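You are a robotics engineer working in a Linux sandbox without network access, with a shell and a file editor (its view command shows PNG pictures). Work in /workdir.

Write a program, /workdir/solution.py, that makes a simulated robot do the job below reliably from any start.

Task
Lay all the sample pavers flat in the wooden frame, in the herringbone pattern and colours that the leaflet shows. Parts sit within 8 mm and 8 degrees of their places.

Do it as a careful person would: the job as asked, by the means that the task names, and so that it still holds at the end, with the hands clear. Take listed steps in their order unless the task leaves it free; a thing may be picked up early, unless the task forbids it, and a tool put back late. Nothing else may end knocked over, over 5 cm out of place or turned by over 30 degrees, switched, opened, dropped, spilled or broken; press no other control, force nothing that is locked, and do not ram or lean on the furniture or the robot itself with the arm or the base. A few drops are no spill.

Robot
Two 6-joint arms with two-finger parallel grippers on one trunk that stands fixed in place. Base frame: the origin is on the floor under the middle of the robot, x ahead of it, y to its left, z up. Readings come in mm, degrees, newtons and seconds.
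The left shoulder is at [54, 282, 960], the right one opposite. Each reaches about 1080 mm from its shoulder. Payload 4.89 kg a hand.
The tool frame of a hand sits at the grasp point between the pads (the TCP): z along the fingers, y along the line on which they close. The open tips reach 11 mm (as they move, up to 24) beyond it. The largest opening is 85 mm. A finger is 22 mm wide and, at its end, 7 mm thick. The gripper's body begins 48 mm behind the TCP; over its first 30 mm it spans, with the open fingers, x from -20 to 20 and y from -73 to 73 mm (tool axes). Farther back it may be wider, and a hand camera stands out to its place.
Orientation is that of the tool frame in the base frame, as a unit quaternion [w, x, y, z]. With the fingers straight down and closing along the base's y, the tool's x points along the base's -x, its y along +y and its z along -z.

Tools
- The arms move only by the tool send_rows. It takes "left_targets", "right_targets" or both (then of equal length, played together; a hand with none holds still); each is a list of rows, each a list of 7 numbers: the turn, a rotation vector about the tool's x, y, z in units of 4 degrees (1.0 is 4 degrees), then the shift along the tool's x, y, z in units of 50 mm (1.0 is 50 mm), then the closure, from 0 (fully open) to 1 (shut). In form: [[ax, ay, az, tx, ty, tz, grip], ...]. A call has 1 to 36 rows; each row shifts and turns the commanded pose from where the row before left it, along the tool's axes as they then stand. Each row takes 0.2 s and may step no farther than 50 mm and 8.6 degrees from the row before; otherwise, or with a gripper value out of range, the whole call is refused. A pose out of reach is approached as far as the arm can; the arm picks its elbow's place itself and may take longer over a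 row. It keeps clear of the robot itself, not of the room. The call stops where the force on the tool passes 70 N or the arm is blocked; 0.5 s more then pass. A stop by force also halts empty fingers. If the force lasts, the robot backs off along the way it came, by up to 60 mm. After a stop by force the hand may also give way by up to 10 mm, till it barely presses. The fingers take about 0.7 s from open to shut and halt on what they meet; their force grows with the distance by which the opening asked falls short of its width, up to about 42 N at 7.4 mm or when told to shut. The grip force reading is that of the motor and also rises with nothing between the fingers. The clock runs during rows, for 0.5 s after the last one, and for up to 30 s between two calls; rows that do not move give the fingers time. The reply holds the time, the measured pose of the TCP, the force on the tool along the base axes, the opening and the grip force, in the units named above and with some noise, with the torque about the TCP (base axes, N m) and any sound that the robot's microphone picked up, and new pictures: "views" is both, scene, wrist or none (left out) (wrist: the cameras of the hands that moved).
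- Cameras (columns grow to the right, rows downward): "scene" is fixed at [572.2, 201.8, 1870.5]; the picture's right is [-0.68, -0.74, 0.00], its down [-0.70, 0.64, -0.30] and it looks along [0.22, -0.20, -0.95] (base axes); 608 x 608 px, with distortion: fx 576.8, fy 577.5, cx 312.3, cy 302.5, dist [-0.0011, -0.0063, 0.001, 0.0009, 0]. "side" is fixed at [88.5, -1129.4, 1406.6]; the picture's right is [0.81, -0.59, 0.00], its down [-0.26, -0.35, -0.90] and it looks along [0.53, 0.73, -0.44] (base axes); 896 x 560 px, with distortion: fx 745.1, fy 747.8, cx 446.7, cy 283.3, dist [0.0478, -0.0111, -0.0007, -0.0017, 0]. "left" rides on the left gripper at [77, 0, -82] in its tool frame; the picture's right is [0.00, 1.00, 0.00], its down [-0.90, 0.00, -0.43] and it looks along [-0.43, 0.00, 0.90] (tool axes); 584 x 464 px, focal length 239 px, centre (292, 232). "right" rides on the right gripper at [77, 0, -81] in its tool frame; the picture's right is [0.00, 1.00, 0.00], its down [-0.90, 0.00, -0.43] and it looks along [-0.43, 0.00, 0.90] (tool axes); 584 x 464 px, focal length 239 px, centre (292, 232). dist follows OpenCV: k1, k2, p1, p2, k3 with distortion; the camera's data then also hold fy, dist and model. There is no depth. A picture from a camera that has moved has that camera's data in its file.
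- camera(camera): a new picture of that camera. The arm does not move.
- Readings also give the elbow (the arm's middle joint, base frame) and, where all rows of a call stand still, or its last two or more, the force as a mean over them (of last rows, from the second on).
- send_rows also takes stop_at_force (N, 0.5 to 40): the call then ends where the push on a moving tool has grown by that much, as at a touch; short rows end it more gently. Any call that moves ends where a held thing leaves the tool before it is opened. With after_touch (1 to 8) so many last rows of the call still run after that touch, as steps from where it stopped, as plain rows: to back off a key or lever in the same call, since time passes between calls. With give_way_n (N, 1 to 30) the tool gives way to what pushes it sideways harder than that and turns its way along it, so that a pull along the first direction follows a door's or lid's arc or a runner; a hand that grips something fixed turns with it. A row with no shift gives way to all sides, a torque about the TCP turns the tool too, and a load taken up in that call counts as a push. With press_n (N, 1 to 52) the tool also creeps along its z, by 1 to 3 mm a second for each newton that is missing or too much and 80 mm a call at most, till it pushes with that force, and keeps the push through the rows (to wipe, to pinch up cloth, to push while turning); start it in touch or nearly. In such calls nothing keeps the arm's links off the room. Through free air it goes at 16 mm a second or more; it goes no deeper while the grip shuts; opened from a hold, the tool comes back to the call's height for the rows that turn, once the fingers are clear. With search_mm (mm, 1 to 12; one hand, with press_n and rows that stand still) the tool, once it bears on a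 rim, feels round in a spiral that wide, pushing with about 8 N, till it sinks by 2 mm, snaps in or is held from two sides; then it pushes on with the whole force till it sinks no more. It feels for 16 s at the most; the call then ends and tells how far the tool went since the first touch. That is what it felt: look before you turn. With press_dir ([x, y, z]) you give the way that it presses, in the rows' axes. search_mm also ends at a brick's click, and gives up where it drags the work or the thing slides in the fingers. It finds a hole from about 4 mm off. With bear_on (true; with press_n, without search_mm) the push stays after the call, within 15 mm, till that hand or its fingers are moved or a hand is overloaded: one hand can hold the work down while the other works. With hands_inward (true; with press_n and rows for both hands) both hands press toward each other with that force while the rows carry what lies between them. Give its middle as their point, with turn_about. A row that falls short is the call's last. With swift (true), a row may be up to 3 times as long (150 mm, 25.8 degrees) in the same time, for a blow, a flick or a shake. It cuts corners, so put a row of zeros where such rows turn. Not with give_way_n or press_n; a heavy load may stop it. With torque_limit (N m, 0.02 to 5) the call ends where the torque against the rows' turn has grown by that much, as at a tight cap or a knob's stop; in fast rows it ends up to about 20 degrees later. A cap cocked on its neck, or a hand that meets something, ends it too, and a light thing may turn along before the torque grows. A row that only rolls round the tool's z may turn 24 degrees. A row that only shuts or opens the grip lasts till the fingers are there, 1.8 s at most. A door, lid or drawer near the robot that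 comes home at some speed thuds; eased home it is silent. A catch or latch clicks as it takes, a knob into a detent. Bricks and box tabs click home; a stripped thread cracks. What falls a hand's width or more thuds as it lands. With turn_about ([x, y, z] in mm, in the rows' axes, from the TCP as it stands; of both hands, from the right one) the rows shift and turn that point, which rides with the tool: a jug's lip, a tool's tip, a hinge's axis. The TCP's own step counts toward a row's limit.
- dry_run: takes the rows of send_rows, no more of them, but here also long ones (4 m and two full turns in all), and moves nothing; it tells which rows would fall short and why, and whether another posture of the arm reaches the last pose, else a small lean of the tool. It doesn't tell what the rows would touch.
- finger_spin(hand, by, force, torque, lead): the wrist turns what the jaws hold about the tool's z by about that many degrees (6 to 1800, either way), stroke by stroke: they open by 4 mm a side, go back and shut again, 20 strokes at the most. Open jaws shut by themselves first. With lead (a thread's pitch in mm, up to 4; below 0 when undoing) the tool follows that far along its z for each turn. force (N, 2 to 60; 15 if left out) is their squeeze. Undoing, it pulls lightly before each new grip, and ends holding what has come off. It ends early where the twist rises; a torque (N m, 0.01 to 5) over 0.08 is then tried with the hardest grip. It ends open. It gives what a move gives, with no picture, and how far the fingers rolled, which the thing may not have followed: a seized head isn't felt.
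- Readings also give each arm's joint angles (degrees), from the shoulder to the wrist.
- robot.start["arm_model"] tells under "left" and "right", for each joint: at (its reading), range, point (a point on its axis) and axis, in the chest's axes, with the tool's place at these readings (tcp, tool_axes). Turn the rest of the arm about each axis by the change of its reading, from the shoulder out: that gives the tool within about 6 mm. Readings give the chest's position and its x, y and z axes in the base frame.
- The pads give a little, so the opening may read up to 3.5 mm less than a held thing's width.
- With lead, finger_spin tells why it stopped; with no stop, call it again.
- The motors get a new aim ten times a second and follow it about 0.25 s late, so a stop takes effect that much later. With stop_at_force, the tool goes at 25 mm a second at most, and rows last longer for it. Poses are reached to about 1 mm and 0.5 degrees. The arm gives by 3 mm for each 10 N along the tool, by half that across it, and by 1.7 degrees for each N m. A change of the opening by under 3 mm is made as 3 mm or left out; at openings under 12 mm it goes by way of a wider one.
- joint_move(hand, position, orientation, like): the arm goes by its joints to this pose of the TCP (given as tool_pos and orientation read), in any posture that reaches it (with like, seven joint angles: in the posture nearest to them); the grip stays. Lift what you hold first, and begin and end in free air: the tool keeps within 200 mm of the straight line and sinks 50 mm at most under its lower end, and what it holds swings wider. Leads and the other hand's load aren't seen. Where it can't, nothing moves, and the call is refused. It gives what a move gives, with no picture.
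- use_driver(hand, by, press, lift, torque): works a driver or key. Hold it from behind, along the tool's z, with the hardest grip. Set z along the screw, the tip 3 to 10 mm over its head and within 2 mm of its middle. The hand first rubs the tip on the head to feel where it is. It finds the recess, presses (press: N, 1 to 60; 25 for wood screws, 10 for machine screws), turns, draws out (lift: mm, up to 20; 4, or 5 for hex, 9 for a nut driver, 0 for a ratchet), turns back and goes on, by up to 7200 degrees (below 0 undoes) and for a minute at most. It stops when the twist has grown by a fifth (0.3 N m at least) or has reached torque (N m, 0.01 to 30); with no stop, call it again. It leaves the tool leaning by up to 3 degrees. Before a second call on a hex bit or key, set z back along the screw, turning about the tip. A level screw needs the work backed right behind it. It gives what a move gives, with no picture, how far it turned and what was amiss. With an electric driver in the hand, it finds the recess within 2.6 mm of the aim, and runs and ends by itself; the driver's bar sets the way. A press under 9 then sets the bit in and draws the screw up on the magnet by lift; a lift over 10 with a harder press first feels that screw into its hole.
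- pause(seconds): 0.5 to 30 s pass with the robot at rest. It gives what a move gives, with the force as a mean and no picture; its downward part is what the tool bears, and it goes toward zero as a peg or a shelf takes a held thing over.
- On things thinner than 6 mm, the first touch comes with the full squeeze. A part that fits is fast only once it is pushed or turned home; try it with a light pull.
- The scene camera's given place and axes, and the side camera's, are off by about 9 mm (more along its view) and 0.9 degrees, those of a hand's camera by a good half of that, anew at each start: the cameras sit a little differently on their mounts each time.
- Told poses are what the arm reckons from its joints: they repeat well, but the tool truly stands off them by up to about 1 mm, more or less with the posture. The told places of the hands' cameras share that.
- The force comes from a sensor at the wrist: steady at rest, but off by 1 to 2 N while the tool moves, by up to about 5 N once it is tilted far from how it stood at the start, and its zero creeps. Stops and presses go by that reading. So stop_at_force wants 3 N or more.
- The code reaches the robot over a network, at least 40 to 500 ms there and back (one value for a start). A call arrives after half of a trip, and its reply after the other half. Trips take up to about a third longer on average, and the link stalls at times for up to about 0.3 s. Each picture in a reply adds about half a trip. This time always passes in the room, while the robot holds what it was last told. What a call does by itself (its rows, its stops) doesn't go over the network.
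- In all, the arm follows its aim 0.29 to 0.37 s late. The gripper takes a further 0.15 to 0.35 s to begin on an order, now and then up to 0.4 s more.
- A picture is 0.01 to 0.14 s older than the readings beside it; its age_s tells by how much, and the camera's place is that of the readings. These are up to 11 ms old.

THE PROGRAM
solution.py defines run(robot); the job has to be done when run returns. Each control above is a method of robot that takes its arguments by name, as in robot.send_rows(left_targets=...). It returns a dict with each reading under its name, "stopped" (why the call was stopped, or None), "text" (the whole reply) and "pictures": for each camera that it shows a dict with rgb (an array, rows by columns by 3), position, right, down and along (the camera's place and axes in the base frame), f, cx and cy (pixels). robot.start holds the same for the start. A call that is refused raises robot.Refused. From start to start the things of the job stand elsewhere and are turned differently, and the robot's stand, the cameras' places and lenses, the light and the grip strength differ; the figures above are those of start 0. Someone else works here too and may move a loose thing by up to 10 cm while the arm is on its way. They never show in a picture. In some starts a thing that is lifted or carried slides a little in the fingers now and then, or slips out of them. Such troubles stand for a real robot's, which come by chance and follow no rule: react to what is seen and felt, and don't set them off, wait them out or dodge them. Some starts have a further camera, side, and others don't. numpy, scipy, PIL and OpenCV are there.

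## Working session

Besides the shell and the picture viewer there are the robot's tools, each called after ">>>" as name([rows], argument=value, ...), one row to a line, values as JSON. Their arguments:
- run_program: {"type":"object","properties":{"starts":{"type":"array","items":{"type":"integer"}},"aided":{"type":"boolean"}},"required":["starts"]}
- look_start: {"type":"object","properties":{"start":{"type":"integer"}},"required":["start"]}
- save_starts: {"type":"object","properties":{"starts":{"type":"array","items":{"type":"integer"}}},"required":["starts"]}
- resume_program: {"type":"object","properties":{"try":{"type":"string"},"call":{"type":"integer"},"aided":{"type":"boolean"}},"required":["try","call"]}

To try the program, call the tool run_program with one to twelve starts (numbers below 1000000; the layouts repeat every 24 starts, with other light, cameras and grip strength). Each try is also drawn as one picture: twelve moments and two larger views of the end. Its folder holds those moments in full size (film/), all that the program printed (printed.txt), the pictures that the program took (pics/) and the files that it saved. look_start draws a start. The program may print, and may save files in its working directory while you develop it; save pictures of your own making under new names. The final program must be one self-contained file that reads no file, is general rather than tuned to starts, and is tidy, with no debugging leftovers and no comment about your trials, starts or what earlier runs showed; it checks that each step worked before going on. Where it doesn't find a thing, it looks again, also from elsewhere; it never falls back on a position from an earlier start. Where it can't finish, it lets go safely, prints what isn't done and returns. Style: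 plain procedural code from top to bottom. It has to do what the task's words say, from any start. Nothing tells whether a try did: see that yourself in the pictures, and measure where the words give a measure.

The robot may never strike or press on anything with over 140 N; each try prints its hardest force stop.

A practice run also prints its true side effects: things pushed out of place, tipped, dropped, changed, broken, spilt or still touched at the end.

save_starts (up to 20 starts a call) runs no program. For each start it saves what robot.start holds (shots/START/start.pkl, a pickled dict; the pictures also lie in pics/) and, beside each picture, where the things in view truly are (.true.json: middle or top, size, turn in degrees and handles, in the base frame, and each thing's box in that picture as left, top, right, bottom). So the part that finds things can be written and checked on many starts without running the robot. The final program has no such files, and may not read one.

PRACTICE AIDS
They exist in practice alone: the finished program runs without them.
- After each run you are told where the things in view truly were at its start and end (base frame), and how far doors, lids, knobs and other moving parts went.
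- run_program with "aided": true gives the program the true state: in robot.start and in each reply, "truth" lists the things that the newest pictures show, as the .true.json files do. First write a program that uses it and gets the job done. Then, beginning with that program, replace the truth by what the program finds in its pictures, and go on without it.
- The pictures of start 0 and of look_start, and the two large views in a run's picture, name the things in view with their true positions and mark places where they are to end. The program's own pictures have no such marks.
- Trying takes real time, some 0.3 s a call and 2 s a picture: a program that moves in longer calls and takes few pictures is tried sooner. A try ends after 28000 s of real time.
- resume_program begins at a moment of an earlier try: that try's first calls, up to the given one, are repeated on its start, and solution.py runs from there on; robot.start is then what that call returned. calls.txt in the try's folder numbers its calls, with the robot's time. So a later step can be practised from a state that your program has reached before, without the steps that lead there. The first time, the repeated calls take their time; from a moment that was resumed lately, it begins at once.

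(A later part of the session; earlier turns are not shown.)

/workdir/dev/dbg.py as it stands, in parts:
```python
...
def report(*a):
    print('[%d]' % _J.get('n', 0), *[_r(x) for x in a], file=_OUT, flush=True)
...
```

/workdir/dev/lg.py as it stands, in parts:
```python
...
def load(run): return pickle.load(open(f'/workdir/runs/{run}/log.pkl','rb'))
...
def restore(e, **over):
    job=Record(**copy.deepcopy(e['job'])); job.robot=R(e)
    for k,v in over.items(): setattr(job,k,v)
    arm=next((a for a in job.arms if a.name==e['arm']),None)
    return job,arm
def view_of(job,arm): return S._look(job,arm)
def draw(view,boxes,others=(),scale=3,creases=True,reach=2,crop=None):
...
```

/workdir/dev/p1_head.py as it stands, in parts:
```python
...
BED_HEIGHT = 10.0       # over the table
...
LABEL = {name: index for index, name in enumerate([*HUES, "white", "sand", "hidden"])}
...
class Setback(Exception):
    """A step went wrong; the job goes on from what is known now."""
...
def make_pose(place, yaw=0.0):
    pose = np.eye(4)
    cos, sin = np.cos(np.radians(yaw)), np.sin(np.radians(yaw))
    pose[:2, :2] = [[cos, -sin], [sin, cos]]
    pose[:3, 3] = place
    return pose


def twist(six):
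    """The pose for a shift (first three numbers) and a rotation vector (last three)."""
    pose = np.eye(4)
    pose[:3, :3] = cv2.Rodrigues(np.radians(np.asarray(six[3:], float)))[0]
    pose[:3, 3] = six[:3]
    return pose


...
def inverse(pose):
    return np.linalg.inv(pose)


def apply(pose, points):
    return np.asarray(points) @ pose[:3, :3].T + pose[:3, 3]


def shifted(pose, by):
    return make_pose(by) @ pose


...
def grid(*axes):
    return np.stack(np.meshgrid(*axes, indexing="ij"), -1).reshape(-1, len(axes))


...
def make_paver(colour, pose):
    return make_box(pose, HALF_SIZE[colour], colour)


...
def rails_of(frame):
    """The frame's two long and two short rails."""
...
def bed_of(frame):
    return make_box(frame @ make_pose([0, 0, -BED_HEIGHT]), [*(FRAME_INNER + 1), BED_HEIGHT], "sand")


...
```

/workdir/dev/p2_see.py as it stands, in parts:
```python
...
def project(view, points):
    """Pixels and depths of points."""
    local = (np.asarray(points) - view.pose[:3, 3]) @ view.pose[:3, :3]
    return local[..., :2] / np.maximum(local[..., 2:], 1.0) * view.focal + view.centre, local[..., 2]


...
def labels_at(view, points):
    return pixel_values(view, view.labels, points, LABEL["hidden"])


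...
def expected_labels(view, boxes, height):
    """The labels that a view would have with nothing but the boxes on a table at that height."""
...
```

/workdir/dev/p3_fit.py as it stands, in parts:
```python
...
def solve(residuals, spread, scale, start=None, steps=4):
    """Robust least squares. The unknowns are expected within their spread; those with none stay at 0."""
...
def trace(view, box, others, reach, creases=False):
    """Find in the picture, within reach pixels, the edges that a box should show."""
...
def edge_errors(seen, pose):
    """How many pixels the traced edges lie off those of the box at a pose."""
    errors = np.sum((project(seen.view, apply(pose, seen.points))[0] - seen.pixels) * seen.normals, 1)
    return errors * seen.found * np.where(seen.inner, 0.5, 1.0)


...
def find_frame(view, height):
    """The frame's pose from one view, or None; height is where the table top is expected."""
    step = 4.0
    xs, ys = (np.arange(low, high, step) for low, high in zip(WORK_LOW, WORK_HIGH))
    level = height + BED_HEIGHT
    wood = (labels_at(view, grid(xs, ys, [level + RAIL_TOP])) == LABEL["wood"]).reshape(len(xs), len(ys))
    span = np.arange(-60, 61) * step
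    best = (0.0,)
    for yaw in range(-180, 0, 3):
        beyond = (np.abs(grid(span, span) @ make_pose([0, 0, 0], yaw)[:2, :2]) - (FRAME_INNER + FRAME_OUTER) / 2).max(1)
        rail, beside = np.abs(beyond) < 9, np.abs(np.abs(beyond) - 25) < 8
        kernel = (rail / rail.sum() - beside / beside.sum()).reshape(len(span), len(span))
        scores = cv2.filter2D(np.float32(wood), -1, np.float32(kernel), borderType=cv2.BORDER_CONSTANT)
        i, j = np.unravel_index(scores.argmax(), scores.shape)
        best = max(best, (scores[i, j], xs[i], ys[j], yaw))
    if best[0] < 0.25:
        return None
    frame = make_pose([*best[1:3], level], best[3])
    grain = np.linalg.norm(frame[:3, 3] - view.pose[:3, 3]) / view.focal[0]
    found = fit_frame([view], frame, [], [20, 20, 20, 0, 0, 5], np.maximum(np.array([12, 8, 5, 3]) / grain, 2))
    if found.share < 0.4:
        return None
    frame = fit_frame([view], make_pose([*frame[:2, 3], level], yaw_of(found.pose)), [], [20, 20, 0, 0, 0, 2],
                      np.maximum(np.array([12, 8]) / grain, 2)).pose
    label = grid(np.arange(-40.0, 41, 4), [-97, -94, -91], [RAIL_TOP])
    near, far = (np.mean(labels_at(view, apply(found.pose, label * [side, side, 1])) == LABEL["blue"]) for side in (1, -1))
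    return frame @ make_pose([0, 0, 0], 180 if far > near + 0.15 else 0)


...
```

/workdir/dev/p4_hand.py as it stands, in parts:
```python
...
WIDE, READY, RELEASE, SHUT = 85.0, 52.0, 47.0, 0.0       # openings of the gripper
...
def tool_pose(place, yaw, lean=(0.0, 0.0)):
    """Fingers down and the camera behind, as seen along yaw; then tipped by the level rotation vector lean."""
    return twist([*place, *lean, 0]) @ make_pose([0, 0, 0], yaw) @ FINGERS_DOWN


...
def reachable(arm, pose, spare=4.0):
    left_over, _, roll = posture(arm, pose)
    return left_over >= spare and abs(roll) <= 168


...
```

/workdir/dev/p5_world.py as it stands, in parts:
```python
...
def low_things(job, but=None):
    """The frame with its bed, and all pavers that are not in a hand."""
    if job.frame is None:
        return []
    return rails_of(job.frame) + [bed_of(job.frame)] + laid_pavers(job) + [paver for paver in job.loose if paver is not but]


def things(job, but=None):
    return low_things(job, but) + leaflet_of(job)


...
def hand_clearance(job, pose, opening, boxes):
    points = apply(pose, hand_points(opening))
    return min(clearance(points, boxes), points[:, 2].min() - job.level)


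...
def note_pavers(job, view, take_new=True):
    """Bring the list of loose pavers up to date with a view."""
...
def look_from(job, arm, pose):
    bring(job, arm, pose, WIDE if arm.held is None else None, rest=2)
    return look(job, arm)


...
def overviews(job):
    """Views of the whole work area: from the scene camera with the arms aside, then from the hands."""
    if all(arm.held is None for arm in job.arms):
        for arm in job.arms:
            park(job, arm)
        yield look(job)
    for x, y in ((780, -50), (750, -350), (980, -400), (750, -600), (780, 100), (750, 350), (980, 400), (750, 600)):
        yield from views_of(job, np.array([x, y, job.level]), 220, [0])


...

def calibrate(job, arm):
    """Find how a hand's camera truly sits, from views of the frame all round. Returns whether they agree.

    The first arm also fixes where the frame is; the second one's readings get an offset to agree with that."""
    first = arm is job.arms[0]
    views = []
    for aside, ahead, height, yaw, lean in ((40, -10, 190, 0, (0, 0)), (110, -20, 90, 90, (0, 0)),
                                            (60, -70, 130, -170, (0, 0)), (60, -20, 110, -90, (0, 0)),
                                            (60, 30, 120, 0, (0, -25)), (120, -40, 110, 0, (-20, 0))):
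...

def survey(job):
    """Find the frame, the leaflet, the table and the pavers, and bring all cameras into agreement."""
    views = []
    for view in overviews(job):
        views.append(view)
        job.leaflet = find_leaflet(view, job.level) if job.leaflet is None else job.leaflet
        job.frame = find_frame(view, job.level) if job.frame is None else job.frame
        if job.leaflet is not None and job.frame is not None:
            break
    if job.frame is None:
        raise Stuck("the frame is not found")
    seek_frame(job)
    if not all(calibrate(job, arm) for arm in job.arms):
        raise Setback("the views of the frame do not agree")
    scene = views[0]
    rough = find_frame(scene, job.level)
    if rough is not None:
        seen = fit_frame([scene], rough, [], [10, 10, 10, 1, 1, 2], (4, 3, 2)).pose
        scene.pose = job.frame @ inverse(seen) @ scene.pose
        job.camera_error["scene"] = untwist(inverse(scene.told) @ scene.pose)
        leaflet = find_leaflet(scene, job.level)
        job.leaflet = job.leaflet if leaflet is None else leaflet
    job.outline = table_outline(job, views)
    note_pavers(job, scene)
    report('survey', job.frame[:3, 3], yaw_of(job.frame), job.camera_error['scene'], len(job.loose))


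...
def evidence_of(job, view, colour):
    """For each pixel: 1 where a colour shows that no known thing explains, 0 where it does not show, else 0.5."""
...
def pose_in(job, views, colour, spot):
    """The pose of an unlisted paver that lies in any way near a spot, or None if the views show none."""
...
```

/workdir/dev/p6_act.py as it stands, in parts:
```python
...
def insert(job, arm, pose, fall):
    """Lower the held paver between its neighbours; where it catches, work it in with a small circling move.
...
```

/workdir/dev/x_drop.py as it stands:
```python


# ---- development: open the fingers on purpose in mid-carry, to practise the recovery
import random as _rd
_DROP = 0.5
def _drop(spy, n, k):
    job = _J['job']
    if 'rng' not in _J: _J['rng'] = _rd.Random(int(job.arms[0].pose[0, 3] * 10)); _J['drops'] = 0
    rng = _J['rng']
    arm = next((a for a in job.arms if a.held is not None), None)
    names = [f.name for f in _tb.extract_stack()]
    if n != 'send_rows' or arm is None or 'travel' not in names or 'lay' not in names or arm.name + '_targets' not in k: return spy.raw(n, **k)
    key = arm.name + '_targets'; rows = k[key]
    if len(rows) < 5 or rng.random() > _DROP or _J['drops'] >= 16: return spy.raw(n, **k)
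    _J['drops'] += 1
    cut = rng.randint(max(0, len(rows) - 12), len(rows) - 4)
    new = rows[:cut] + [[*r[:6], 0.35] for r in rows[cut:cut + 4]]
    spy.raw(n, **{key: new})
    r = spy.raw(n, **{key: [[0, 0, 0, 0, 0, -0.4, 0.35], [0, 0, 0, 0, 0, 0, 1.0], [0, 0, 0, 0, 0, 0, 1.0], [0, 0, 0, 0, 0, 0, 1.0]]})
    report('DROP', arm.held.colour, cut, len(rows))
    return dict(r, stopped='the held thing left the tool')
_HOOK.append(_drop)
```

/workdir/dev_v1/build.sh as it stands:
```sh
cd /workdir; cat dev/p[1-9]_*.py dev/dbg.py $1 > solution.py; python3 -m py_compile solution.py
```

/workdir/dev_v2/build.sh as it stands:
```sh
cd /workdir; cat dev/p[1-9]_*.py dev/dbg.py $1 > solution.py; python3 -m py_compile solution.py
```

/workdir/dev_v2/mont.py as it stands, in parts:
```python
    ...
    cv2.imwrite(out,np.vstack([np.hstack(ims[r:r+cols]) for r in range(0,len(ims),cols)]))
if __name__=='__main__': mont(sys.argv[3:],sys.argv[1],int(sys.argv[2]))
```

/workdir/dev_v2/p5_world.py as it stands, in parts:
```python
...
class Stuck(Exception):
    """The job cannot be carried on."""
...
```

```bash
cd /workdir/dev; python3 - <<'E'
def sub(path, old, new, count=1):
    s=open(path).read(); assert old in s, (path, old); open(path,'w').write(s.replace(old,new,count))
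s=open('p5_world.py').read()
a=s.index('def calibrate'); b=s.index('def survey')
s=s[:a]+'''def adjust(frame, views, first, guess):
    """Fit to views of the frame the error of the camera's mount (six values) and a shift and turn (four more).

    These move the frame for the first arm, and the readings for the second. Returns the agreeing share and the values."""
    def settle(values):
        for view in views:
            view.pose = shifted(view.told, np.zeros(3) if first else values[6:9]) @ twist(values[:6])
        return shifted(frame, values[6:9]) @ make_pose([0, 0, 0], values[9]) if first else frame

    def residuals(trial):
        pose = settle(trial)
        return np.concatenate([edge_errors(seen, pose @ mount) for seen, mount in traces])

    values = guess
    for reach in (20, 14, 8, 5, 3, 2, 1.5):
        moved = settle(values)
        rails = rails_of(moved)
        traces = [(trace(view, rail, [bed_of(moved)] + [other for other in rails if other is not rail], reach),
                   inverse(moved) @ rail.pose) for view in views for rail in rails]
        traces = [(seen, mount) for seen, mount in traces if len(seen.points)]
        if len(traces) < 8:
            return 0.0, values
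        values = solve(residuals, [5, 5, 5, 0.6, 0.6, 0.6] + ([10, 10, 10, 2] if first else [2, 2, 2, 0]), 0.2 * reach, values, 3)
    return np.mean(np.concatenate([seen.found for seen, _ in traces]) & (np.abs(residuals(values)) < 0.8)), values


def calibrate(job, arm):
    """Find how a hand's camera truly sits, from views of the frame all round.

    The first arm also fixes where the frame is; the second one's readings get an offset to agree with that."""
    first = arm is job.arms[0]
    views = []
    for aside, ahead, height, yaw, lean in ((40, -10, 190, 0, (0, 0)), (110, -20, 90, 90, (0, 0)),
                                            (60, -70, 130, -170, (0, 0)), (60, -20, 110, -90, (0, 0)),
                                            (60, 30, 120, 0, (0, -25)), (120, -40, 110, 0, (-20, 0))):
        place = job.frame[:3, 3] + [ahead, aside * arm.side, height]
        poses = (tool_pose(place - [back, 0, 0], yaw * arm.side, (lean[0] * arm.side, lean[1])) for back in range(0, 200, 10))
        pose = next((pose for pose in poses if reachable(arm, pose) and hand_clearance(job, pose, WIDE, things(job)) > 15), None)
        if pose is not None:
            views.append(look_from(job, arm, pose))
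    if len(views) < 4:
        raise Stuck("the frame is out of reach")
    guesses = [np.array([*slip, 0, 0, 0, *views[0].told[:3, :3] @ slip * first, 0]) for slip in grid([-8, 0, 8], [-8, 0, 8], [0.0])]
    results = [adjust(job.frame, views, first, guess) for guess in guesses]
    share, values = max(results, key=lambda result: result[0])
    report('calibrated', arm.name, values, [result[0] for result in results])
    if share < 0.6:
        raise Setback("the views of the frame do not agree")
    job.camera_error[arm.name], arm.calibrated, shift = values[:6], True, values[6:9]
    if first:
        job.frame = shifted(job.frame, shift) @ make_pose([0, 0, 0], values[9])
        job.level = job.frame[2, 3] - BED_HEIGHT
    else:
        arm.offset, arm.pose, arm.aim = arm.offset + shift, shifted(arm.pose, shift), shifted(arm.aim, shift)


'''+s[b:]
s=s.replace('''    if not all(calibrate(job, arm) for arm in job.arms):
        raise Setback("the views of the frame do not agree")
''','''    for arm in job.arms:
        calibrate(job, arm)
''')
open('p5_world.py','w').write(s)
sub('p3_fit.py','''    near, far = (np.mean(labels_at(view, apply(found.pose, label * [side, side, 1])) == LABEL["blue"]) for side in (1, -1))
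    return frame @ make_pose([0, 0, 0], 180 if far > near + 0.15 else 0)''','''    near, far = (labels_at(view, apply(found.pose, label * [side, side, 1])) for side in (1, -1))
    turned = np.mean(near == LABEL["wood"]) > 0.7 and np.mean(far == LABEL["blue"]) > 0.15
    return frame @ make_pose([0, 0, 0], 180 * turned)''')
E
sh build.sh; cd ..; time python3 dev/t_new.py | cut -c1-250 | grep -v '^ \[  0\|^\[\[  0'
```

```text
 [-90. -90. -90. -90. -89. -90. -90. -90. -90. -90. -90. -90. -90. -91. -90. -90. -90. -90. -91. -89. -89. -90. -90. -90. -91. -90. -90. -90. -90. -90. -90. -91. -90. -90. -89. -90. -90. -90. -90. -90.]]
008_start1 wrist frame [798.12 -55.04 750.  ] -90.23581473524618 leaflet None
[0] calibrated right [-0.2, 0.49, -5.4, 0.27, 0.15, -0.05, -3.34, 4.87, 0.29, 0.22] [0.85, 0.85, 0.57, 0.85, 0.85, 0.85, 0.85, 0.85, 0.59]
    [794.78 -50.17 750.29]
[0] calibrated right [-0.2, 0.49, -5.4, 0.27, 0.15, -0.05, -11.34, -3.13, 0.28, 0.22] [0.85, 0.54, 0.57, 0.85, 0.85, 0.58, 0.52, 0.61, 0.61]
    [794.78 -50.17 750.28]
[0] calibrated right [-0.2, 0.49, -5.4, 0.27, 0.15, -0.05, 4.66, -3.13, -5.72, 0.22] [0.54, 0.85, 0.85, 0.85, 0.85, 0.85, 0.52, 0.85, 0.85]
    [794.78 -50.17 750.28]
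[0] calibrated right [-0.21, 0.49, -5.4, 0.27, 0.15, -0.05, -3.34, 14.87, 8.28, 0.22] [0.85, 0.84, 0.57, 0.85, 0.85, 0.49, 0.85, 0.85, 0.43]
    [794.78 -50.17 750.28]
008_start2 wrist frame [792.09   5.   750.  ] -90.35233395036838 leaflet None
[0] calibrated right [-2.94, 2.11, 4.59, 0.12, -0.27, -0.49, 2.77, -5.14, -0.41, 0.35] [0.9, 0.9, 0.9, 0.6, 0.9, 0.9, 0.6, 0.6, 0.61]
    [794.86  -0.14 749.59]
[0] calibrated right [-2.94, 2.11, 4.59, 0.12, -0.27, -0.49, -5.23, -13.14, -0.42, 0.35] [0.9, 0.9, 0.48, 0.41, 0.74, 0.62, 0.59, 0.56, 0.49]
    [794.87  -0.14 749.58]
[0] calibrated right [-2.93, 2.11, 4.59, 0.12, -0.27, -0.49, 10.78, -13.14, -6.41, 0.35] [0.55, 0.9, 0.9, 0.6, 0.6, 0.9, 0.59, 0.6, 0.57]
    [794.87  -0.14 749.59]
[0] calibrated right [-2.93, 2.11, 4.59, 0.12, -0.27, -0.49, 2.78, 4.86, 7.58, 0.35] [0.42, 0.9, 0.9, 0.9, 0.9, 0.9, 0.6, 0.44, 0.44]
    [794.87  -0.14 749.58]
008_start3 wrist frame [ 789.62 -109.96  750.  ] -89.65530388447738 leaflet None
[0] calibrated right [3.75, 4.74, -2.37, -0.34, 0.1, 0.44, 4.75, 9.01, -0.42, -0.28] [0.62, 0.59, 0.62, 0.62, 0.9, 0.9, 0.6, 0.9, 0.9]
    [ 794.37 -100.95  749.58]
[0] calibrated right [3.76, 4.74, -2.37, -0.35, 0.1, 0.44, -3.24, 1.01, -0.41, -0.28] [0.62, 0.9, 0.61, 0.9, 0.9, 0.9, 0.9, 0.9, 0.9]
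    [ 794.38 -100.95  749.59]
[0] calibrated right [3.76, 4.75, -2.39, -0.35, 0.1, 0.44, 12.76, 1.01, -6.4, -0.28] [0.62, 0.62, 0.9, 0.6, 0.62, 0.9, 0.6, 0.9, 0.9]
    [ 794.38 -100.95  749.6 ]
[0] calibrated right [3.77, 4.7, -2.3, -0.35, 0.1, 0.44, 4.76, 19.01, 7.51, -0.28] [0.51, 0.36, 0.46, 0.62, 0.9, 0.9, 0.44, 0.9, 0.9]
    [ 794.38 -100.95  749.51]
008_start4 wrist frame [ 798.92 -159.56  750.  ] -90.37596070093144 leaflet None
[0] calibrated right [5.1, -1.13, -7.52, -0.08, 0.13, -0.44, -4.41, 9.99, 0.31, 0.49] [0.54, 0.57, 0.57, 0.88, 0.88, 0.57, 0.88, 0.88, 0.88]
    [ 794.51 -149.57  750.31]
[0] calibrated right [5.1, -1.12, -7.53, -0.07, 0.13, -0.44, -12.41, 1.99, 0.32, 0.49] [0.88, 0.57, 0.58, 0.88, 0.88, 0.57, 0.88, 0.88, 0.55]
    [ 794.51 -149.57  750.32]
[0] calibrated right [5.1, -1.13, -7.53, -0.08, 0.13, -0.44, 3.59, 1.99, -5.69, 0.49] [0.6, 0.88, 0.56, 0.88, 0.88, 0.88, 0.88, 0.88, 0.88]
    [ 794.51 -149.57  750.31]
[0] calibrated right [5.1, -1.12, -7.52, -0.07, 0.13, -0.44, -4.41, 19.99, 8.31, 0.49] [0.51, 0.47, 0.6, 0.88, 0.88, 0.57, 0.88, 0.88, 0.43]
    [ 794.51 -149.57  750.31]
real	1m15.780s
user	1m14.719s
sys	0m1.358s
```

```bash
cd /workdir; sed -i 's/    if share < 0.6:\n        raise Setback("the views/XX/' dev/p5_world.py; python3 - <<'E'
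p='/workdir/dev/p5_world.py'; s=open(p).read()
s=s.replace('if share < 0.6:\n        raise Setback','if share < 0.66:\n        raise Setback'); open(p,'w').write(s)
E
sh dev/build.sh dev/x_drop.py
```

```text
(no output)
```

>>> run_program(starts=[1,2], aided=true)

```text
start 1: the program ran to its end; ended at 1280 s after 661 calls; force stops 0; side effects: none; picture: runs/009_start1/film.png
truly, at the start (base frame, mm): grey half paver middle [768.0, 428.0, 752.0], turned 140.0 degrees; beige paver middle [653.0, -265.0, 752.0], turned -154.0 degrees; beige paver middle [942.0, 53.0, 752.0], turned 129.0 degrees; grey half paver middle [908.0, 286.0, 752.0], turned -20.0 degrees; red paver middle [977.0, -557.0, 752.0], turned -157.0 degrees; red paver middle [663.0, 190.0, 752.0], turned -17.0 degrees; red paver middle [769.0, 252.0, 752.0], turned -74.0 degrees; red paver middle [688.0, -384.0, 752.0], turned -113.0 degrees; grey half paver middle [975.0, -345.0, 752.0], turned 54.0 degrees; beige paver middle [1021.0, -247.0, 752.0], turned 19.0 degrees; beige paver middle [874.0, 200.0, 752.0], turned -176.0 degrees; beige paver middle [948.0, -154.0, 752.0], turned -93.0 degrees; grey half paver middle [622.0, 324.0, 752.0], turned -89.0 degrees; grey half paver middle [745.0, 354.0, 752.0], turned 57.0 degrees; red paver middle [635.0, 77.0, 752.0], turned 144.0 degrees; red paver middle [633.0, -111.0, 752.0], turned 78.0 degrees
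truly, at the end (base frame, mm): grey half paver middle [768.0, 428.0, 752.0], turned 140.0 degrees; beige paver middle [814.0, -1.0, 762.0], turned -178.0 degrees; beige paver middle [942.0, 53.0, 752.0], turned 129.0 degrees; grey half paver middle [858.0, 95.0, 762.0], turned 0.0 degrees; red paver middle [977.0, -557.0, 752.0], turned -157.0 degrees; red paver middle [663.0, 190.0, 752.0], turned -17.0 degrees; red paver middle [769.0, 252.0, 752.0], turned -74.0 degrees; red paver middle [688.0, -384.0, 752.0], turned -113.0 degrees; grey half paver middle [975.0, -345.0, 752.0], turned 54.0 degrees; beige paver middle [1021.0, -247.0, 752.0], turned 19.0 degrees; beige paver middle [838.0, 53.0, 762.0], turned 179.0 degrees; beige paver middle [948.0, -154.0, 752.0], turned -93.0 degrees; grey half paver middle [622.0, 324.0, 752.0], turned -89.0 degrees; grey half paver middle [745.0, 354.0, 752.0], turned 57.0 degrees; red paver middle [761.0, 17.0, 779.0], turned -122.0 degrees; red paver middle [731.0, 76.0, 762.0], turned 90.0 degrees
Setback: a paver slipped out of the fingers
Setback: a paver slipped out of the fingers
Setback: a paver slipped out of the fingers
Setback: a paver did not go into its place
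Setback: a paver did not go into its place
Setback: a paver slipped out of the fingers
Setback: a paver slipped out of the fingers
Setback: a paver did not go into its place
Setback: a paver did not go into its place
Setback: a paver slipped out of the fingers
Setback: a paver slipped out of the fingers
Setback: a paver did not go into its place
Setback: a paver did not go into its place
Setback: a paver did not go into its place
Setback: a paver did not go into its place
Setback: a paver did not go into its place
Setback: a paver slipped out of the fingers
Setback: a paver did not go into its place
Setback: a paver slipped out of the fingers
Setback: a paver did not go into its place
Setback: a paver did not go into its place
Setback: a paver did not go into its place
Setback: a paver did not go into its place
Setback: a paver did not go into its place
Setback: a paver slipped out of the fingers
Setback: a paver did not go into its place
Setback: a paver slipped out of the fingers
Setback: a paver slipped out of the fingers
Setback: a paver slipped out of the fingers
Setback: a paver slipped out of the fingers
Not done: a red paver lies where it can be neither gripped nor slid; 15 of 19 pavers are not laid.
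real 846 cpu 109 robot 1280

start 2: the program ran to its end; ended at 4893 s after 2385 calls; force stops 0; side effects: hb red on the floor; picture: runs/009_start2/film.png
truly, at the start (base frame, mm): grey half paver middle [1076.0, 406.0, 752.0], turned 96.0 degrees; beige paver middle [643.0, -137.0, 752.0], turned 83.0 degrees; beige paver middle [942.0, 154.0, 752.0], turned -180.0 degrees; grey half paver middle [780.0, 472.0, 752.0], turned 169.0 degrees; red paver middle [914.0, -341.0, 752.0], turned 64.0 degrees; red paver middle [767.0, 238.0, 752.0], turned -3.0 degrees; red paver middle [841.0, 329.0, 752.0], turned 112.0 degrees; red paver middle [1003.0, -288.0, 752.0], turned 86.0 degrees; grey half paver middle [635.0, -440.0, 752.0], turned -138.0 degrees; beige paver middle [977.0, -140.0, 752.0], turned 24.0 degrees; beige paver middle [626.0, 125.0, 752.0], turned -43.0 degrees; beige paver middle [849.0, -255.0, 752.0], turned 5.0 degrees; grey half paver middle [920.0, 233.0, 752.0], turned 30.0 degrees; grey half paver middle [722.0, 375.0, 752.0], turned 47.0 degrees; red paver middle [732.0, 300.0, 752.0], turned 171.0 degrees; red paver middle [740.0, -312.0, 752.0], turned -58.0 degrees
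truly, at the end (base frame, mm): 
k: a paver did not go into its place
Setback: a paver did not go into its place
Setback: a paver did not go into its place
Setback: a paver did not go into its place
Setback: a paver did not go into its place
Setback: a paver did not go into its place
Setback: a paver did not go into its place
Setback: a paver did not go into its place
Setback: a paver did not go into its place
Setback: a paver did not go into its place
Setback: a paver did not go into its place
Setback: a paver slipped out of the fingers
Setback: a paver did not go into its place
Setback: a paver did not go into its place
Setback: a paver did not go into its place
Setback: a paver did not go into its place
Setback: a paver did not go into its place
Setback: a paver did not go into its place
Setback: a paver did not go into its place
Setback: a paver did not go into its place
Setback: a paver did not go into its place
Setback: a paver did not go into its place
Setback: a paver did not go into its place
Setback: a paver did not go into its place
Setback: a paver did not go into its place
Setback: a paver did not go into its place
Setback: a paver did not go into its place
Setback: a paver did not go into its place
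Setback: a paver did not go into its place
Setback: a paver did not go into its place
Setback: a paver did not go into its place
Setback: a paver did not go into its place
Setback: a paver did not go into its place
Setback: a paver did not go into its place
Setback: a paver did not go into its place
Setback: a paver did not go into its place
Setback: a paver did not go into its place
Setback: a paver did not go into its place
Setback: a paver did not go into its place
Setback: a paver did not go into its place
Setback: a paver did not go into its place
Setback: a paver did not go into its place
Setback: a paver slipped out of the fingers
Setback: a paver did not go into its place
Setback: a paver did not go into its place
Setback: a paver did not go into its place
Setback: a paver did not go into its place
Setback: a paver did not go into its place
Setback: a paver did not go into its place
Setback: a paver did not go into its place
Setback: a paver did not go into its place
Setback: a paver did not go into its place
Setback: a paver did not go into its place
Setback: a paver slipped out of the fingers
Setback: a paver did not go into its place
Setback: a paver did not go into its place
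Not done: too many steps went wrong; 9 of 19 pavers are not laid.
real 3293 cpu 354 robot 4893
```

```bash
cd /workdir; grep -v '\] frame\|STOPPED' runs/009_start1/log.txt | cut -c1-170 | head -90
```

```text
[5] seek frame [-19.47, 7.11, 0.0, 0.0, 0.0, -0.64]
[17] calibrated right [-0.15, 0.1, -5.43, 0.2, 0.16, -0.13, -3.68, -2.6, 0.18, 0.26] [0.81, 0.81, 0.58, 0.81, 0.81, 0.81, 0.58, 0.81, 0.58]
[30] calibrated left [-3.3, -2.96, -5.54, -0.07, 0.06, -0.4, 0.03, -0.07, -0.05, 0.0] [0.92, 0.92, 0.92, 0.92, 0.92, 0.92, 0.92, 0.92, 0.92]
[30] survey [794.7, -50.1, 750.2] -89.92 [-14.55, 10.25, -16.32, 0.62, -0.1, 0.31] 19
[30] ways [(0, 'l', 0), (15, 'rl', 0), (15, 'rl', 0), (15, 'rl', 0), (15, 'rl', 0), (0, 'rl', 0), (0, 'rl', 8), (15, 'rl', 0), (15, 'r', 0), (15, 'r', 0), (15, 'rl', 0), 
[32] plan 0 left grey [907.3, 285.8, 752.2] 70.29 1.0 0.77 None
[37] held 0.95 0.95 60 [0.11, -0.01, -0.12, -0.16]
[39] held 0.9 0.9 60 [-0.03, 0.02, 0.04, -0.13]
[41] down -0.33 0 [0.03, 0.18] [-1.0, -0.1, 3.5] 40.0
[41] release 0 0 [-0.12, 0.18, -0.33, 0.07] [-1.0, -0.1, 3.5]
[45] laid 0 [0.92, 0.95] 62 [-0.0, 0.47, -0.32] moved [0.12, 0.29, -0.39]
[47] plan 1 left beige [652.2, -264.4, 752.2] 25.56 0.92 0.98 None
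[52] held 1.0 1.0 91 [-0.14, -0.01, 0.02, -0.31]
[54] DROP beige 10 16
[54] setback a paver slipped out of the fingers
[56] spots beige [(2713, [811.0, 5.0])]
[62] pose beige 3 0.6 0.41 331 [813.2, 8.2, 770.4] -177.13 86.82
[64] spots beige [(3354, [812.0, 9.0]), (954, [796.0, -110.0]), (334, [785.0, -81.0]), (370, [772.0, -119.0]), (251, [839.0, -97.0]), (254, [758.0, -110.0])]
[70] pose beige 3 0.65 0.42 347 [813.3, 7.2, 768.8] -176.32 43.1
[77] pose beige 3 0.17 0.09 309 [778.6, -116.4, 760.8] -62.11 0.06
[83] pose beige 3 0.23 0.14 352 [777.8, -120.2, 771.1] -93.3 80.19
[85] spots beige []
[87] spots beige [(2605, [813.0, 11.0]), (377, [776.0, -149.0]), (349, [725.0, 12.0]), (371, [757.0, -191.0])]
[93] pose beige 3 0.24 0.08 282 [782.8, -121.0, 764.0] -112.13 8.37
[99] pose beige 3 0.13 0.25 301 [730.3, -222.0, 776.8] 179.79 9.51
[101] spots beige [(4021, [821.0, 16.0]), (450, [774.0, -162.0])]
[107] pose beige 3 0.2 0.14 333 [783.9, -122.9, 772.6] -90.03 87.82
[109] spots beige [(957, [836.0, -200.0]), (523, [862.0, -182.0]), (270, [835.0, -173.0])]
[115] pose beige 3 0.2 0.12 374 [807.2, -176.1, 775.1] -32.92 48.71
[121] pose beige 3 0.45 0.0 0 [948.0, -153.4, 752.0] 87.07 3.46
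[123] spots beige []
[125] spots beige [(2952, [814.0, 7.0]), (643, [744.0, -139.0]), (684, [753.0, -178.0]), (465, [717.0, -102.0]), (506, [776.0, -139.0]), (422, [718.0, -137.0]), (400, [72
[131] pose beige 3 0.18 0.1 324 [783.2, -117.4, 769.7] -98.96 86.67
[134] spots beige [(4567, [816.0, -6.0])]
[136] spots beige []
[138] spots beige []
[138] NOTFOUND beige [822.2, 53.2, 764.2]
[140] plan 1 left beige [874.0, 200.4, 752.2] 3.92 1.0 1.0 None
[146] held 1.0 1.0 89 [-0.4, -0.09, 0.13, -0.12]
[148] DROP beige 2 9
[148] setback a paver slipped out of the fingers
[150] spots beige [(3512, [856.0, 172.0]), (2763, [810.0, 6.0])]
[156] pose beige 3 0.97 0.93 343 [858.1, 169.5, 760.3] -177.2 89.69
[156] retrieve beige None ('left', [40.75, 12.0, 20.0], [-0.0, 36.36], 0.0, 0.31)
[161] held 1.0 1.0 76 [0.0, 0.02, -0.02, -0.19]
[161] aside beige [40.75, 12.0, 20.0] True [859.0, 207.3, 788.2] 45.0
[168] spots beige [(3395, [853.0, 188.0]), (5067, [809.0, 0.0])]
[174] pose beige 3 0.64 0.37 365 [812.9, 10.0, 770.5] 3.6 81.99
[180] pose beige 3 0.99 0.98 326 [858.5, 187.6, 752.2] -0.93 0.18
[182] plan 1 left beige [858.3, 187.9, 752.2] -1.12 1.0 0.98 None
[188] held 1.0 1.0 89 [0.07, -0.04, 0.01, -0.05]
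[190] held 0.97 0.97 90 [0.2, 0.02, -0.26, -0.19]
[192] CATCH 6.15 0 [0.33, 0.22] [0.2, 0.9, 0.1] 40.0
[194] CATCH 4.15 0 [0.23, 0.02] [-0.2, 0.7, -0.1] 40.0
[196] down 0.65 0 [-0.47, -0.38] [-2.1, 0.6, 5.3] 40.0
[196] release 1 0 [-0.64, -0.57, 0.56, -0.03] [-2.1, 0.6, 5.3]
[201] laid 1 [0.94, 0.94] 88 [-0.74, -0.43, 0.17] moved [-0.11, 0.14, 0.21]
[204] plan 2 right beige [836.1, -518.5, 752.2] 51.97 1.0 1.0 None
[210] held 0.99 0.99 93 [0.22, 0.24, -0.07, -0.33]
[212] held 0.87 0.87 93 [-0.44, -0.1, 1.22, -0.64]
[214] down 1.45 1 [-0.66, 0.26] [-0.5, -0.3, 1.5] 40.0
[214] release 2 1 [-0.43, 0.28, 1.57, 0.04] [-0.5, -0.3, 1.5]
[219] laid 2 [0.86, 0.85] 88 [-0.29, 0.37, 0.25] moved [0.13, 0.09, 0.2]
[221] plan 3 right red [632.4, -111.4, 752.2] 77.69 1.0 1.0 None
[227] held 0.97 0.97 92 [0.47, 0.11, -0.62, -0.28]
[229] DROP red 5 12
[229] setback a paver slipped out of the fingers
[231] spots red [(6506, [618.0, -18.0])]
[237] pose red 3 0.98 0.94 298 [616.1, -18.9, 751.9] -78.06 0.23
[239] plan 3 right red [615.9, -19.0, 752.2] 101.9 1.0 1.0 None
[244] held 0.92 0.92 92 [0.41, 0.05, -0.72, -0.42]
[246] held 0.88 0.88 92 [0.04, 0.15, -0.14, -0.15]
[248] down 0.1 0 [0.36, -0.38] [-0.4, 0.0, -1.0] 40.0
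[248] release 3 0 [0.47, 0.2, 0.06, 0.26] [-0.4, 0.0, -1.0]
[253] laid 3 [1.0, 1.0] 88 [0.32, 0.06, 0.04] moved [-0.16, -0.13, -0.23]
[255] plan 4 right red [635.0, 77.4, 752.2] 144.01 0.93 1.0 None
[261] held 0.86 0.86 92 [0.14, -0.03, -0.37, -0.09]
[263] held 0.83 0.83 93 [0.06, 0.34, -0.39, -0.09]
[265] CATCH 23.44 0 [0.28, -0.03] [-1.1, -0.3, 1.5] 40.0
[267] CATCH 23.34 0 [0.38, 0.07] [-0.6, 0.2, 1.3] 40.0
[268] setback a paver did not go into its place
[270] held 0.81 0.81 93 [0.01, -0.03, 0.01, -0.14]
[272] CATCH 23.15 0 [0.38, -0.6] [-0.6, -0.5, 1.3] 40.0
[274] CATCH 23.05 0 [-0.12, 0.6] [-0.8, 0.3, 1.5] 40.0
[275] setback a paver did not go into its place
[275] aside red [40.75, 20.0, 12.0] True [642.3, -1.3, 780.7] 0.33
[282] laid 0 [0.9, 0.87] 29 [-0.48, 0.47, -0.24] moved [-0.48, 0.0, 0.08]
[282] laid 1 [0.9, 0.91] 94 [-0.42, -0.25, -0.18] moved [0.32, 0.18, -0.35]
[282] laid 2 [0.87, 0.87] 84 [0.05, 0.51, 0.37] moved [0.34, 0.15, 0.13]
[284] laid 3 [0.98, 0.98] 60 [0.5, -0.04, 0.07] moved [0.18, -0.1, 0.04]
```

```bash
cd /workdir; cat > dev/t_loc.py <<'E'
import sys; sys.path.insert(0,'/workdir/dev')
from lg import *
def case(L,i):
    k,colour,spot=L[i]['locate']
    job,arm=restore(L[i]); views=[]
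    for e in L[i-k+1:i+1]:
        j,a=restore(e); views.append(view_of(j,a))
    for v in views: note_pavers(job,v,take_new=False)
    return job,views,colour,spot
def truth_near(L,i,colour,spot):
    T=[t for t in (L[i]['truth'] or []) if t['name'].startswith(colour)]
    job=L[i]['job']; known=[p.pose[:3,3] for p in job['loose']]+[(job['frame']@p)[:3,3] for p in job['laid'].values()]
    T=[t for t in T if min(np.linalg.norm(np.array(t['centre'])-k) for k in known)>9]
    return min(T,key=lambda t:np.linalg.norm(np.array(t['centre'])-spot),default=None)
if __name__=='__main__':
    rows=[]
    for arg in sys.argv[1:]:
        run,n=arg.split(':'); L=load(run); i=next(i for i,e in enumerate(L) if e['n']==int(n))
        job,views,colour,spot=case(L,i); t=truth_near(L,i,colour,spot); print(t)
        pose=pose_in(job,views,colour,spot)
        c=np.array(t['centre']) if t else spot
        row=[]
        for v in views:
            p=project(v,c)[0].astype(int); lo=np.clip(p-110,0,[584-220,464-220])
            im=draw(v,[make_paver(colour,pose)] if pose is not None else [],low_things(job),scale=1)
            ev=np.uint8(evidence_of(job,v,colour)*255)[...,None].repeat(3,2)
            row+=[x[lo[1]:lo[1]+220,lo[0]:lo[0]+220] for x in (im,ev)]
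        rows.append(np.hstack(row))
    cv2.imwrite('v/a.png',np.vstack(rows))
E
python3 dev/t_loc.py 009_start1:62 009_start1:77; grep 'pose\|retrieve\|DROP\|NOT\|CROOK\|press' runs/009_start2/log.txt | cut -c1-140 | head -50
```

```text
{'name': 'beige paver', 'centre': [813.0, 9.0, 762.0], 'size': [82.0, 40.0, 24.0], 'yaw': -177.0, 'tilt': 0, 'foot_top_z': [750.0, 774.0]}
[0] pose beige 3 0.6 0.41 331 [813.2, 8.2, 770.4] -177.13 86.82
{'name': 'beige paver', 'centre': [813.0, 9.0, 762.0], 'size': [82.0, 40.0, 24.0], 'yaw': -177.0, 'tilt': 0, 'foot_top_z': [750.0, 774.0]}
[0] pose beige 3 0.17 0.09 309 [778.6, -116.4, 760.8] -62.11 0.06
[51] STOPPED stopped in row 3 (left hand): the held thing left the tool; the commanded pose is now the measured one
[60] pose beige 3 0.98 0.91 343 [640.5, -128.7, 751.5] -100.39 0.57
[115] DROP red 7 16
[123] pose red 3 0.85 0.93 381 [780.8, 182.0, 779.2] -122.26 18.15
[123] retrieve red None ('left', [40.75, 20.0, 12.0], [-15.0, 27.0], 0.0, 18.15)
[130] DROP red 0 10
[138] pose red 3 0.98 0.97 405 [783.0, 203.6, 769.1] -91.87 29.91
[138] retrieve red None ('left', [40.75, 20.0, 12.0], [-15.0, 27.0], 0.0, 29.91)
[145] DROP red 4 9
[153] pose red 3 0.87 0.89 377 [776.2, 105.5, 775.7] -90.51 24.03
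[153] retrieve red None ('left', [40.75, 20.0, 12.0], [-15.0, 27.0], 0.0, 24.03)
[175] DROP grey 15 22
[183] pose grey 3 0.81 0.89 277 [830.3, 122.1, 784.7] -64.88 0.23
[183] retrieve grey None ('left', [20.0, 20.0, 12.0], [-0.0, 27.0], 0.0, 0.23)
[209] DROP grey 5 16
[217] pose grey 3 0.81 0.86 260 [725.8, -1.0, 769.5] 89.89 38.09
[217] retrieve grey None ('left', [20.0, 20.0, 12.0], [1.29, 26.83], 15.0, 23.09)
[269] DROP grey 9 17
[277] pose grey 3 0.98 0.91 252 [735.4, 259.0, 750.4] 9.48 0.56
[286] DROP grey 0 11
[294] pose grey 3 0.98 0.89 235 [735.4, 258.4, 749.9] 14.54 0.48
[321] press 0.13 [0.0, 0.0, 0.0] [-0.4, 0.5, 2.0]
[350] DROP red 18 24
[358] pose red 3 0.89 0.88 385 [857.9, 7.3, 772.9] 80.63 17.8
[358] retrieve red None ('right', [40.75, 20.0, 12.0], [-15.0, 27.0], 0.0, 17.8)
[366] DROP red 25 29
[374] pose red 3 0.79 0.92 289 [855.7, 0.4, 760.9] -88.59 0.83
[391] press -0.23 [0.0, 0.0, 0.0] [-0.4, 0.1, 0.9]
[409] pose beige 3 0.99 0.99 297 [848.8, -255.3, 751.2] -175.51 0.54
[418] DROP beige 11 16
[426] pose beige 3 0.61 0.38 298 [780.4, -10.2, 773.9] -7.91 78.71
[432] pose beige 3 0.17 0.12 365 [782.9, -109.2, 773.8] -25.07 78.76
[438] pose beige 3 0.56 0.25 363 [782.3, -14.4, 783.9] 0.68 83.61
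[446] pose beige 3 0.48 0.33 289 [780.9, -9.7, 771.7] 171.16 80.07
[452] pose beige 3 0.41 0.0 0 [837.8, -61.8, 761.5] -178.26 4.29
[458] pose beige 3 0.48 0.0 0 [836.8, -62.1, 761.0] 1.23 0.77
[468] pose beige 3 0.48 0.0 0 [837.1, -62.1, 760.7] -179.29 2.6
[476] pose beige 3 0.58 0.92 339 [778.5, -11.6, 768.8] -5.96 89.59
[476] retrieve beige None ('left', [40.75, 12.0, 20.0], [-0.0, 36.36], 0.0, 0.66)
[495] pose beige 3 0.96 0.96 319 [637.0, -11.4, 751.3] -90.08 0.27
[504] DROP beige 3 15
[512] pose beige 3 0.81 0.92 333 [666.1, -28.5, 751.3] -86.78 0.19
[517] press -0.47 [-18.79, 6.84, 0.0] [2.2, -1.0, 4.7]
[527] DROP beige 8 14
[535] pose beige 3 0.63 0.3 314 [756.6, -22.3, 768.4] -23.38 87.17
[541] pose beige 3 0.6 0.4 332 [757.9, -22.8, 768.4] -23.86 89.33
[549] pose beige 3 0.58 0.38 338 [757.8, -22.9, 768.7] 156.22 87.33
[556] pose beige 3 0.37 0.26 356 [765.4, -37.6, 781.7] 149.05 28.32
[562] pose beige 3 0.17 0.22 318 [840.0, -245.4, 782.4] 3.29 14.7
[574] pose beige 3 0.67 0.28 357 [752.6, -25.1, 779.4] 146.04 43.25
```

View /workdir/v/a.png

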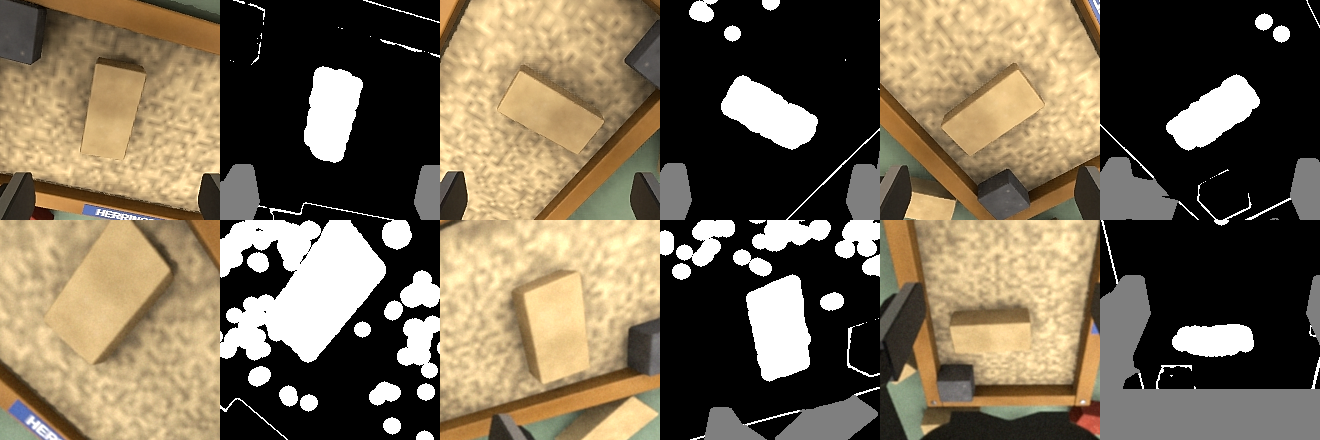

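```bash
cd /workdir; cat > dev/t_sand2.py <<'E'
import sys; sys.path.insert(0,'/workdir/dev')
from t_loc import *
rows=[]
for arg in sys.argv[1:]:
    run,n=arg.split(':'); L=load(run); i=next(i for i,e in enumerate(L) if e['n']==int(n))
    job,views,colour,spot=case(L,i); t=truth_near(L,i,colour,spot); print(t)
    c=np.array(t['centre']) if t else spot; row=[]
    for v in views:
        p=project(v,c)[0].astype(int); lo=np.clip(p-110,0,[584-220,464-220])
        s=cv2.GaussianBlur(v.rgb,(0,0),1.5)+2; h=np.log(s[...,0]/s[...,2])
        sand=expected_labels(v,low_things(job),job.level)==LABEL['sand']
        m=np.median(h[sand&(v.labels==LABEL['beige'])])
        ev=cv2.applyColorMap(np.uint8(np.clip((h-m)/0.4*255+100,0,255)),cv2.COLORMAP_JET)
        row+=[x[lo[1]:lo[1]+220,lo[0]:lo[0]+220] for x in (np.uint8(v.rgb)[...,::-1],ev)]
    rows.append(np.hstack(row))
cv2.imwrite('v/a.png',np.vstack(rows))
E
python3 dev/t_sand2.py 009_start1:62 009_start2:426 009_start2:535
```

```text
{'name': 'beige paver', 'centre': [813.0, 9.0, 762.0], 'size': [82.0, 40.0, 24.0], 'yaw': -177.0, 'tilt': 0, 'foot_top_z': [750.0, 774.0]}
None
None
```

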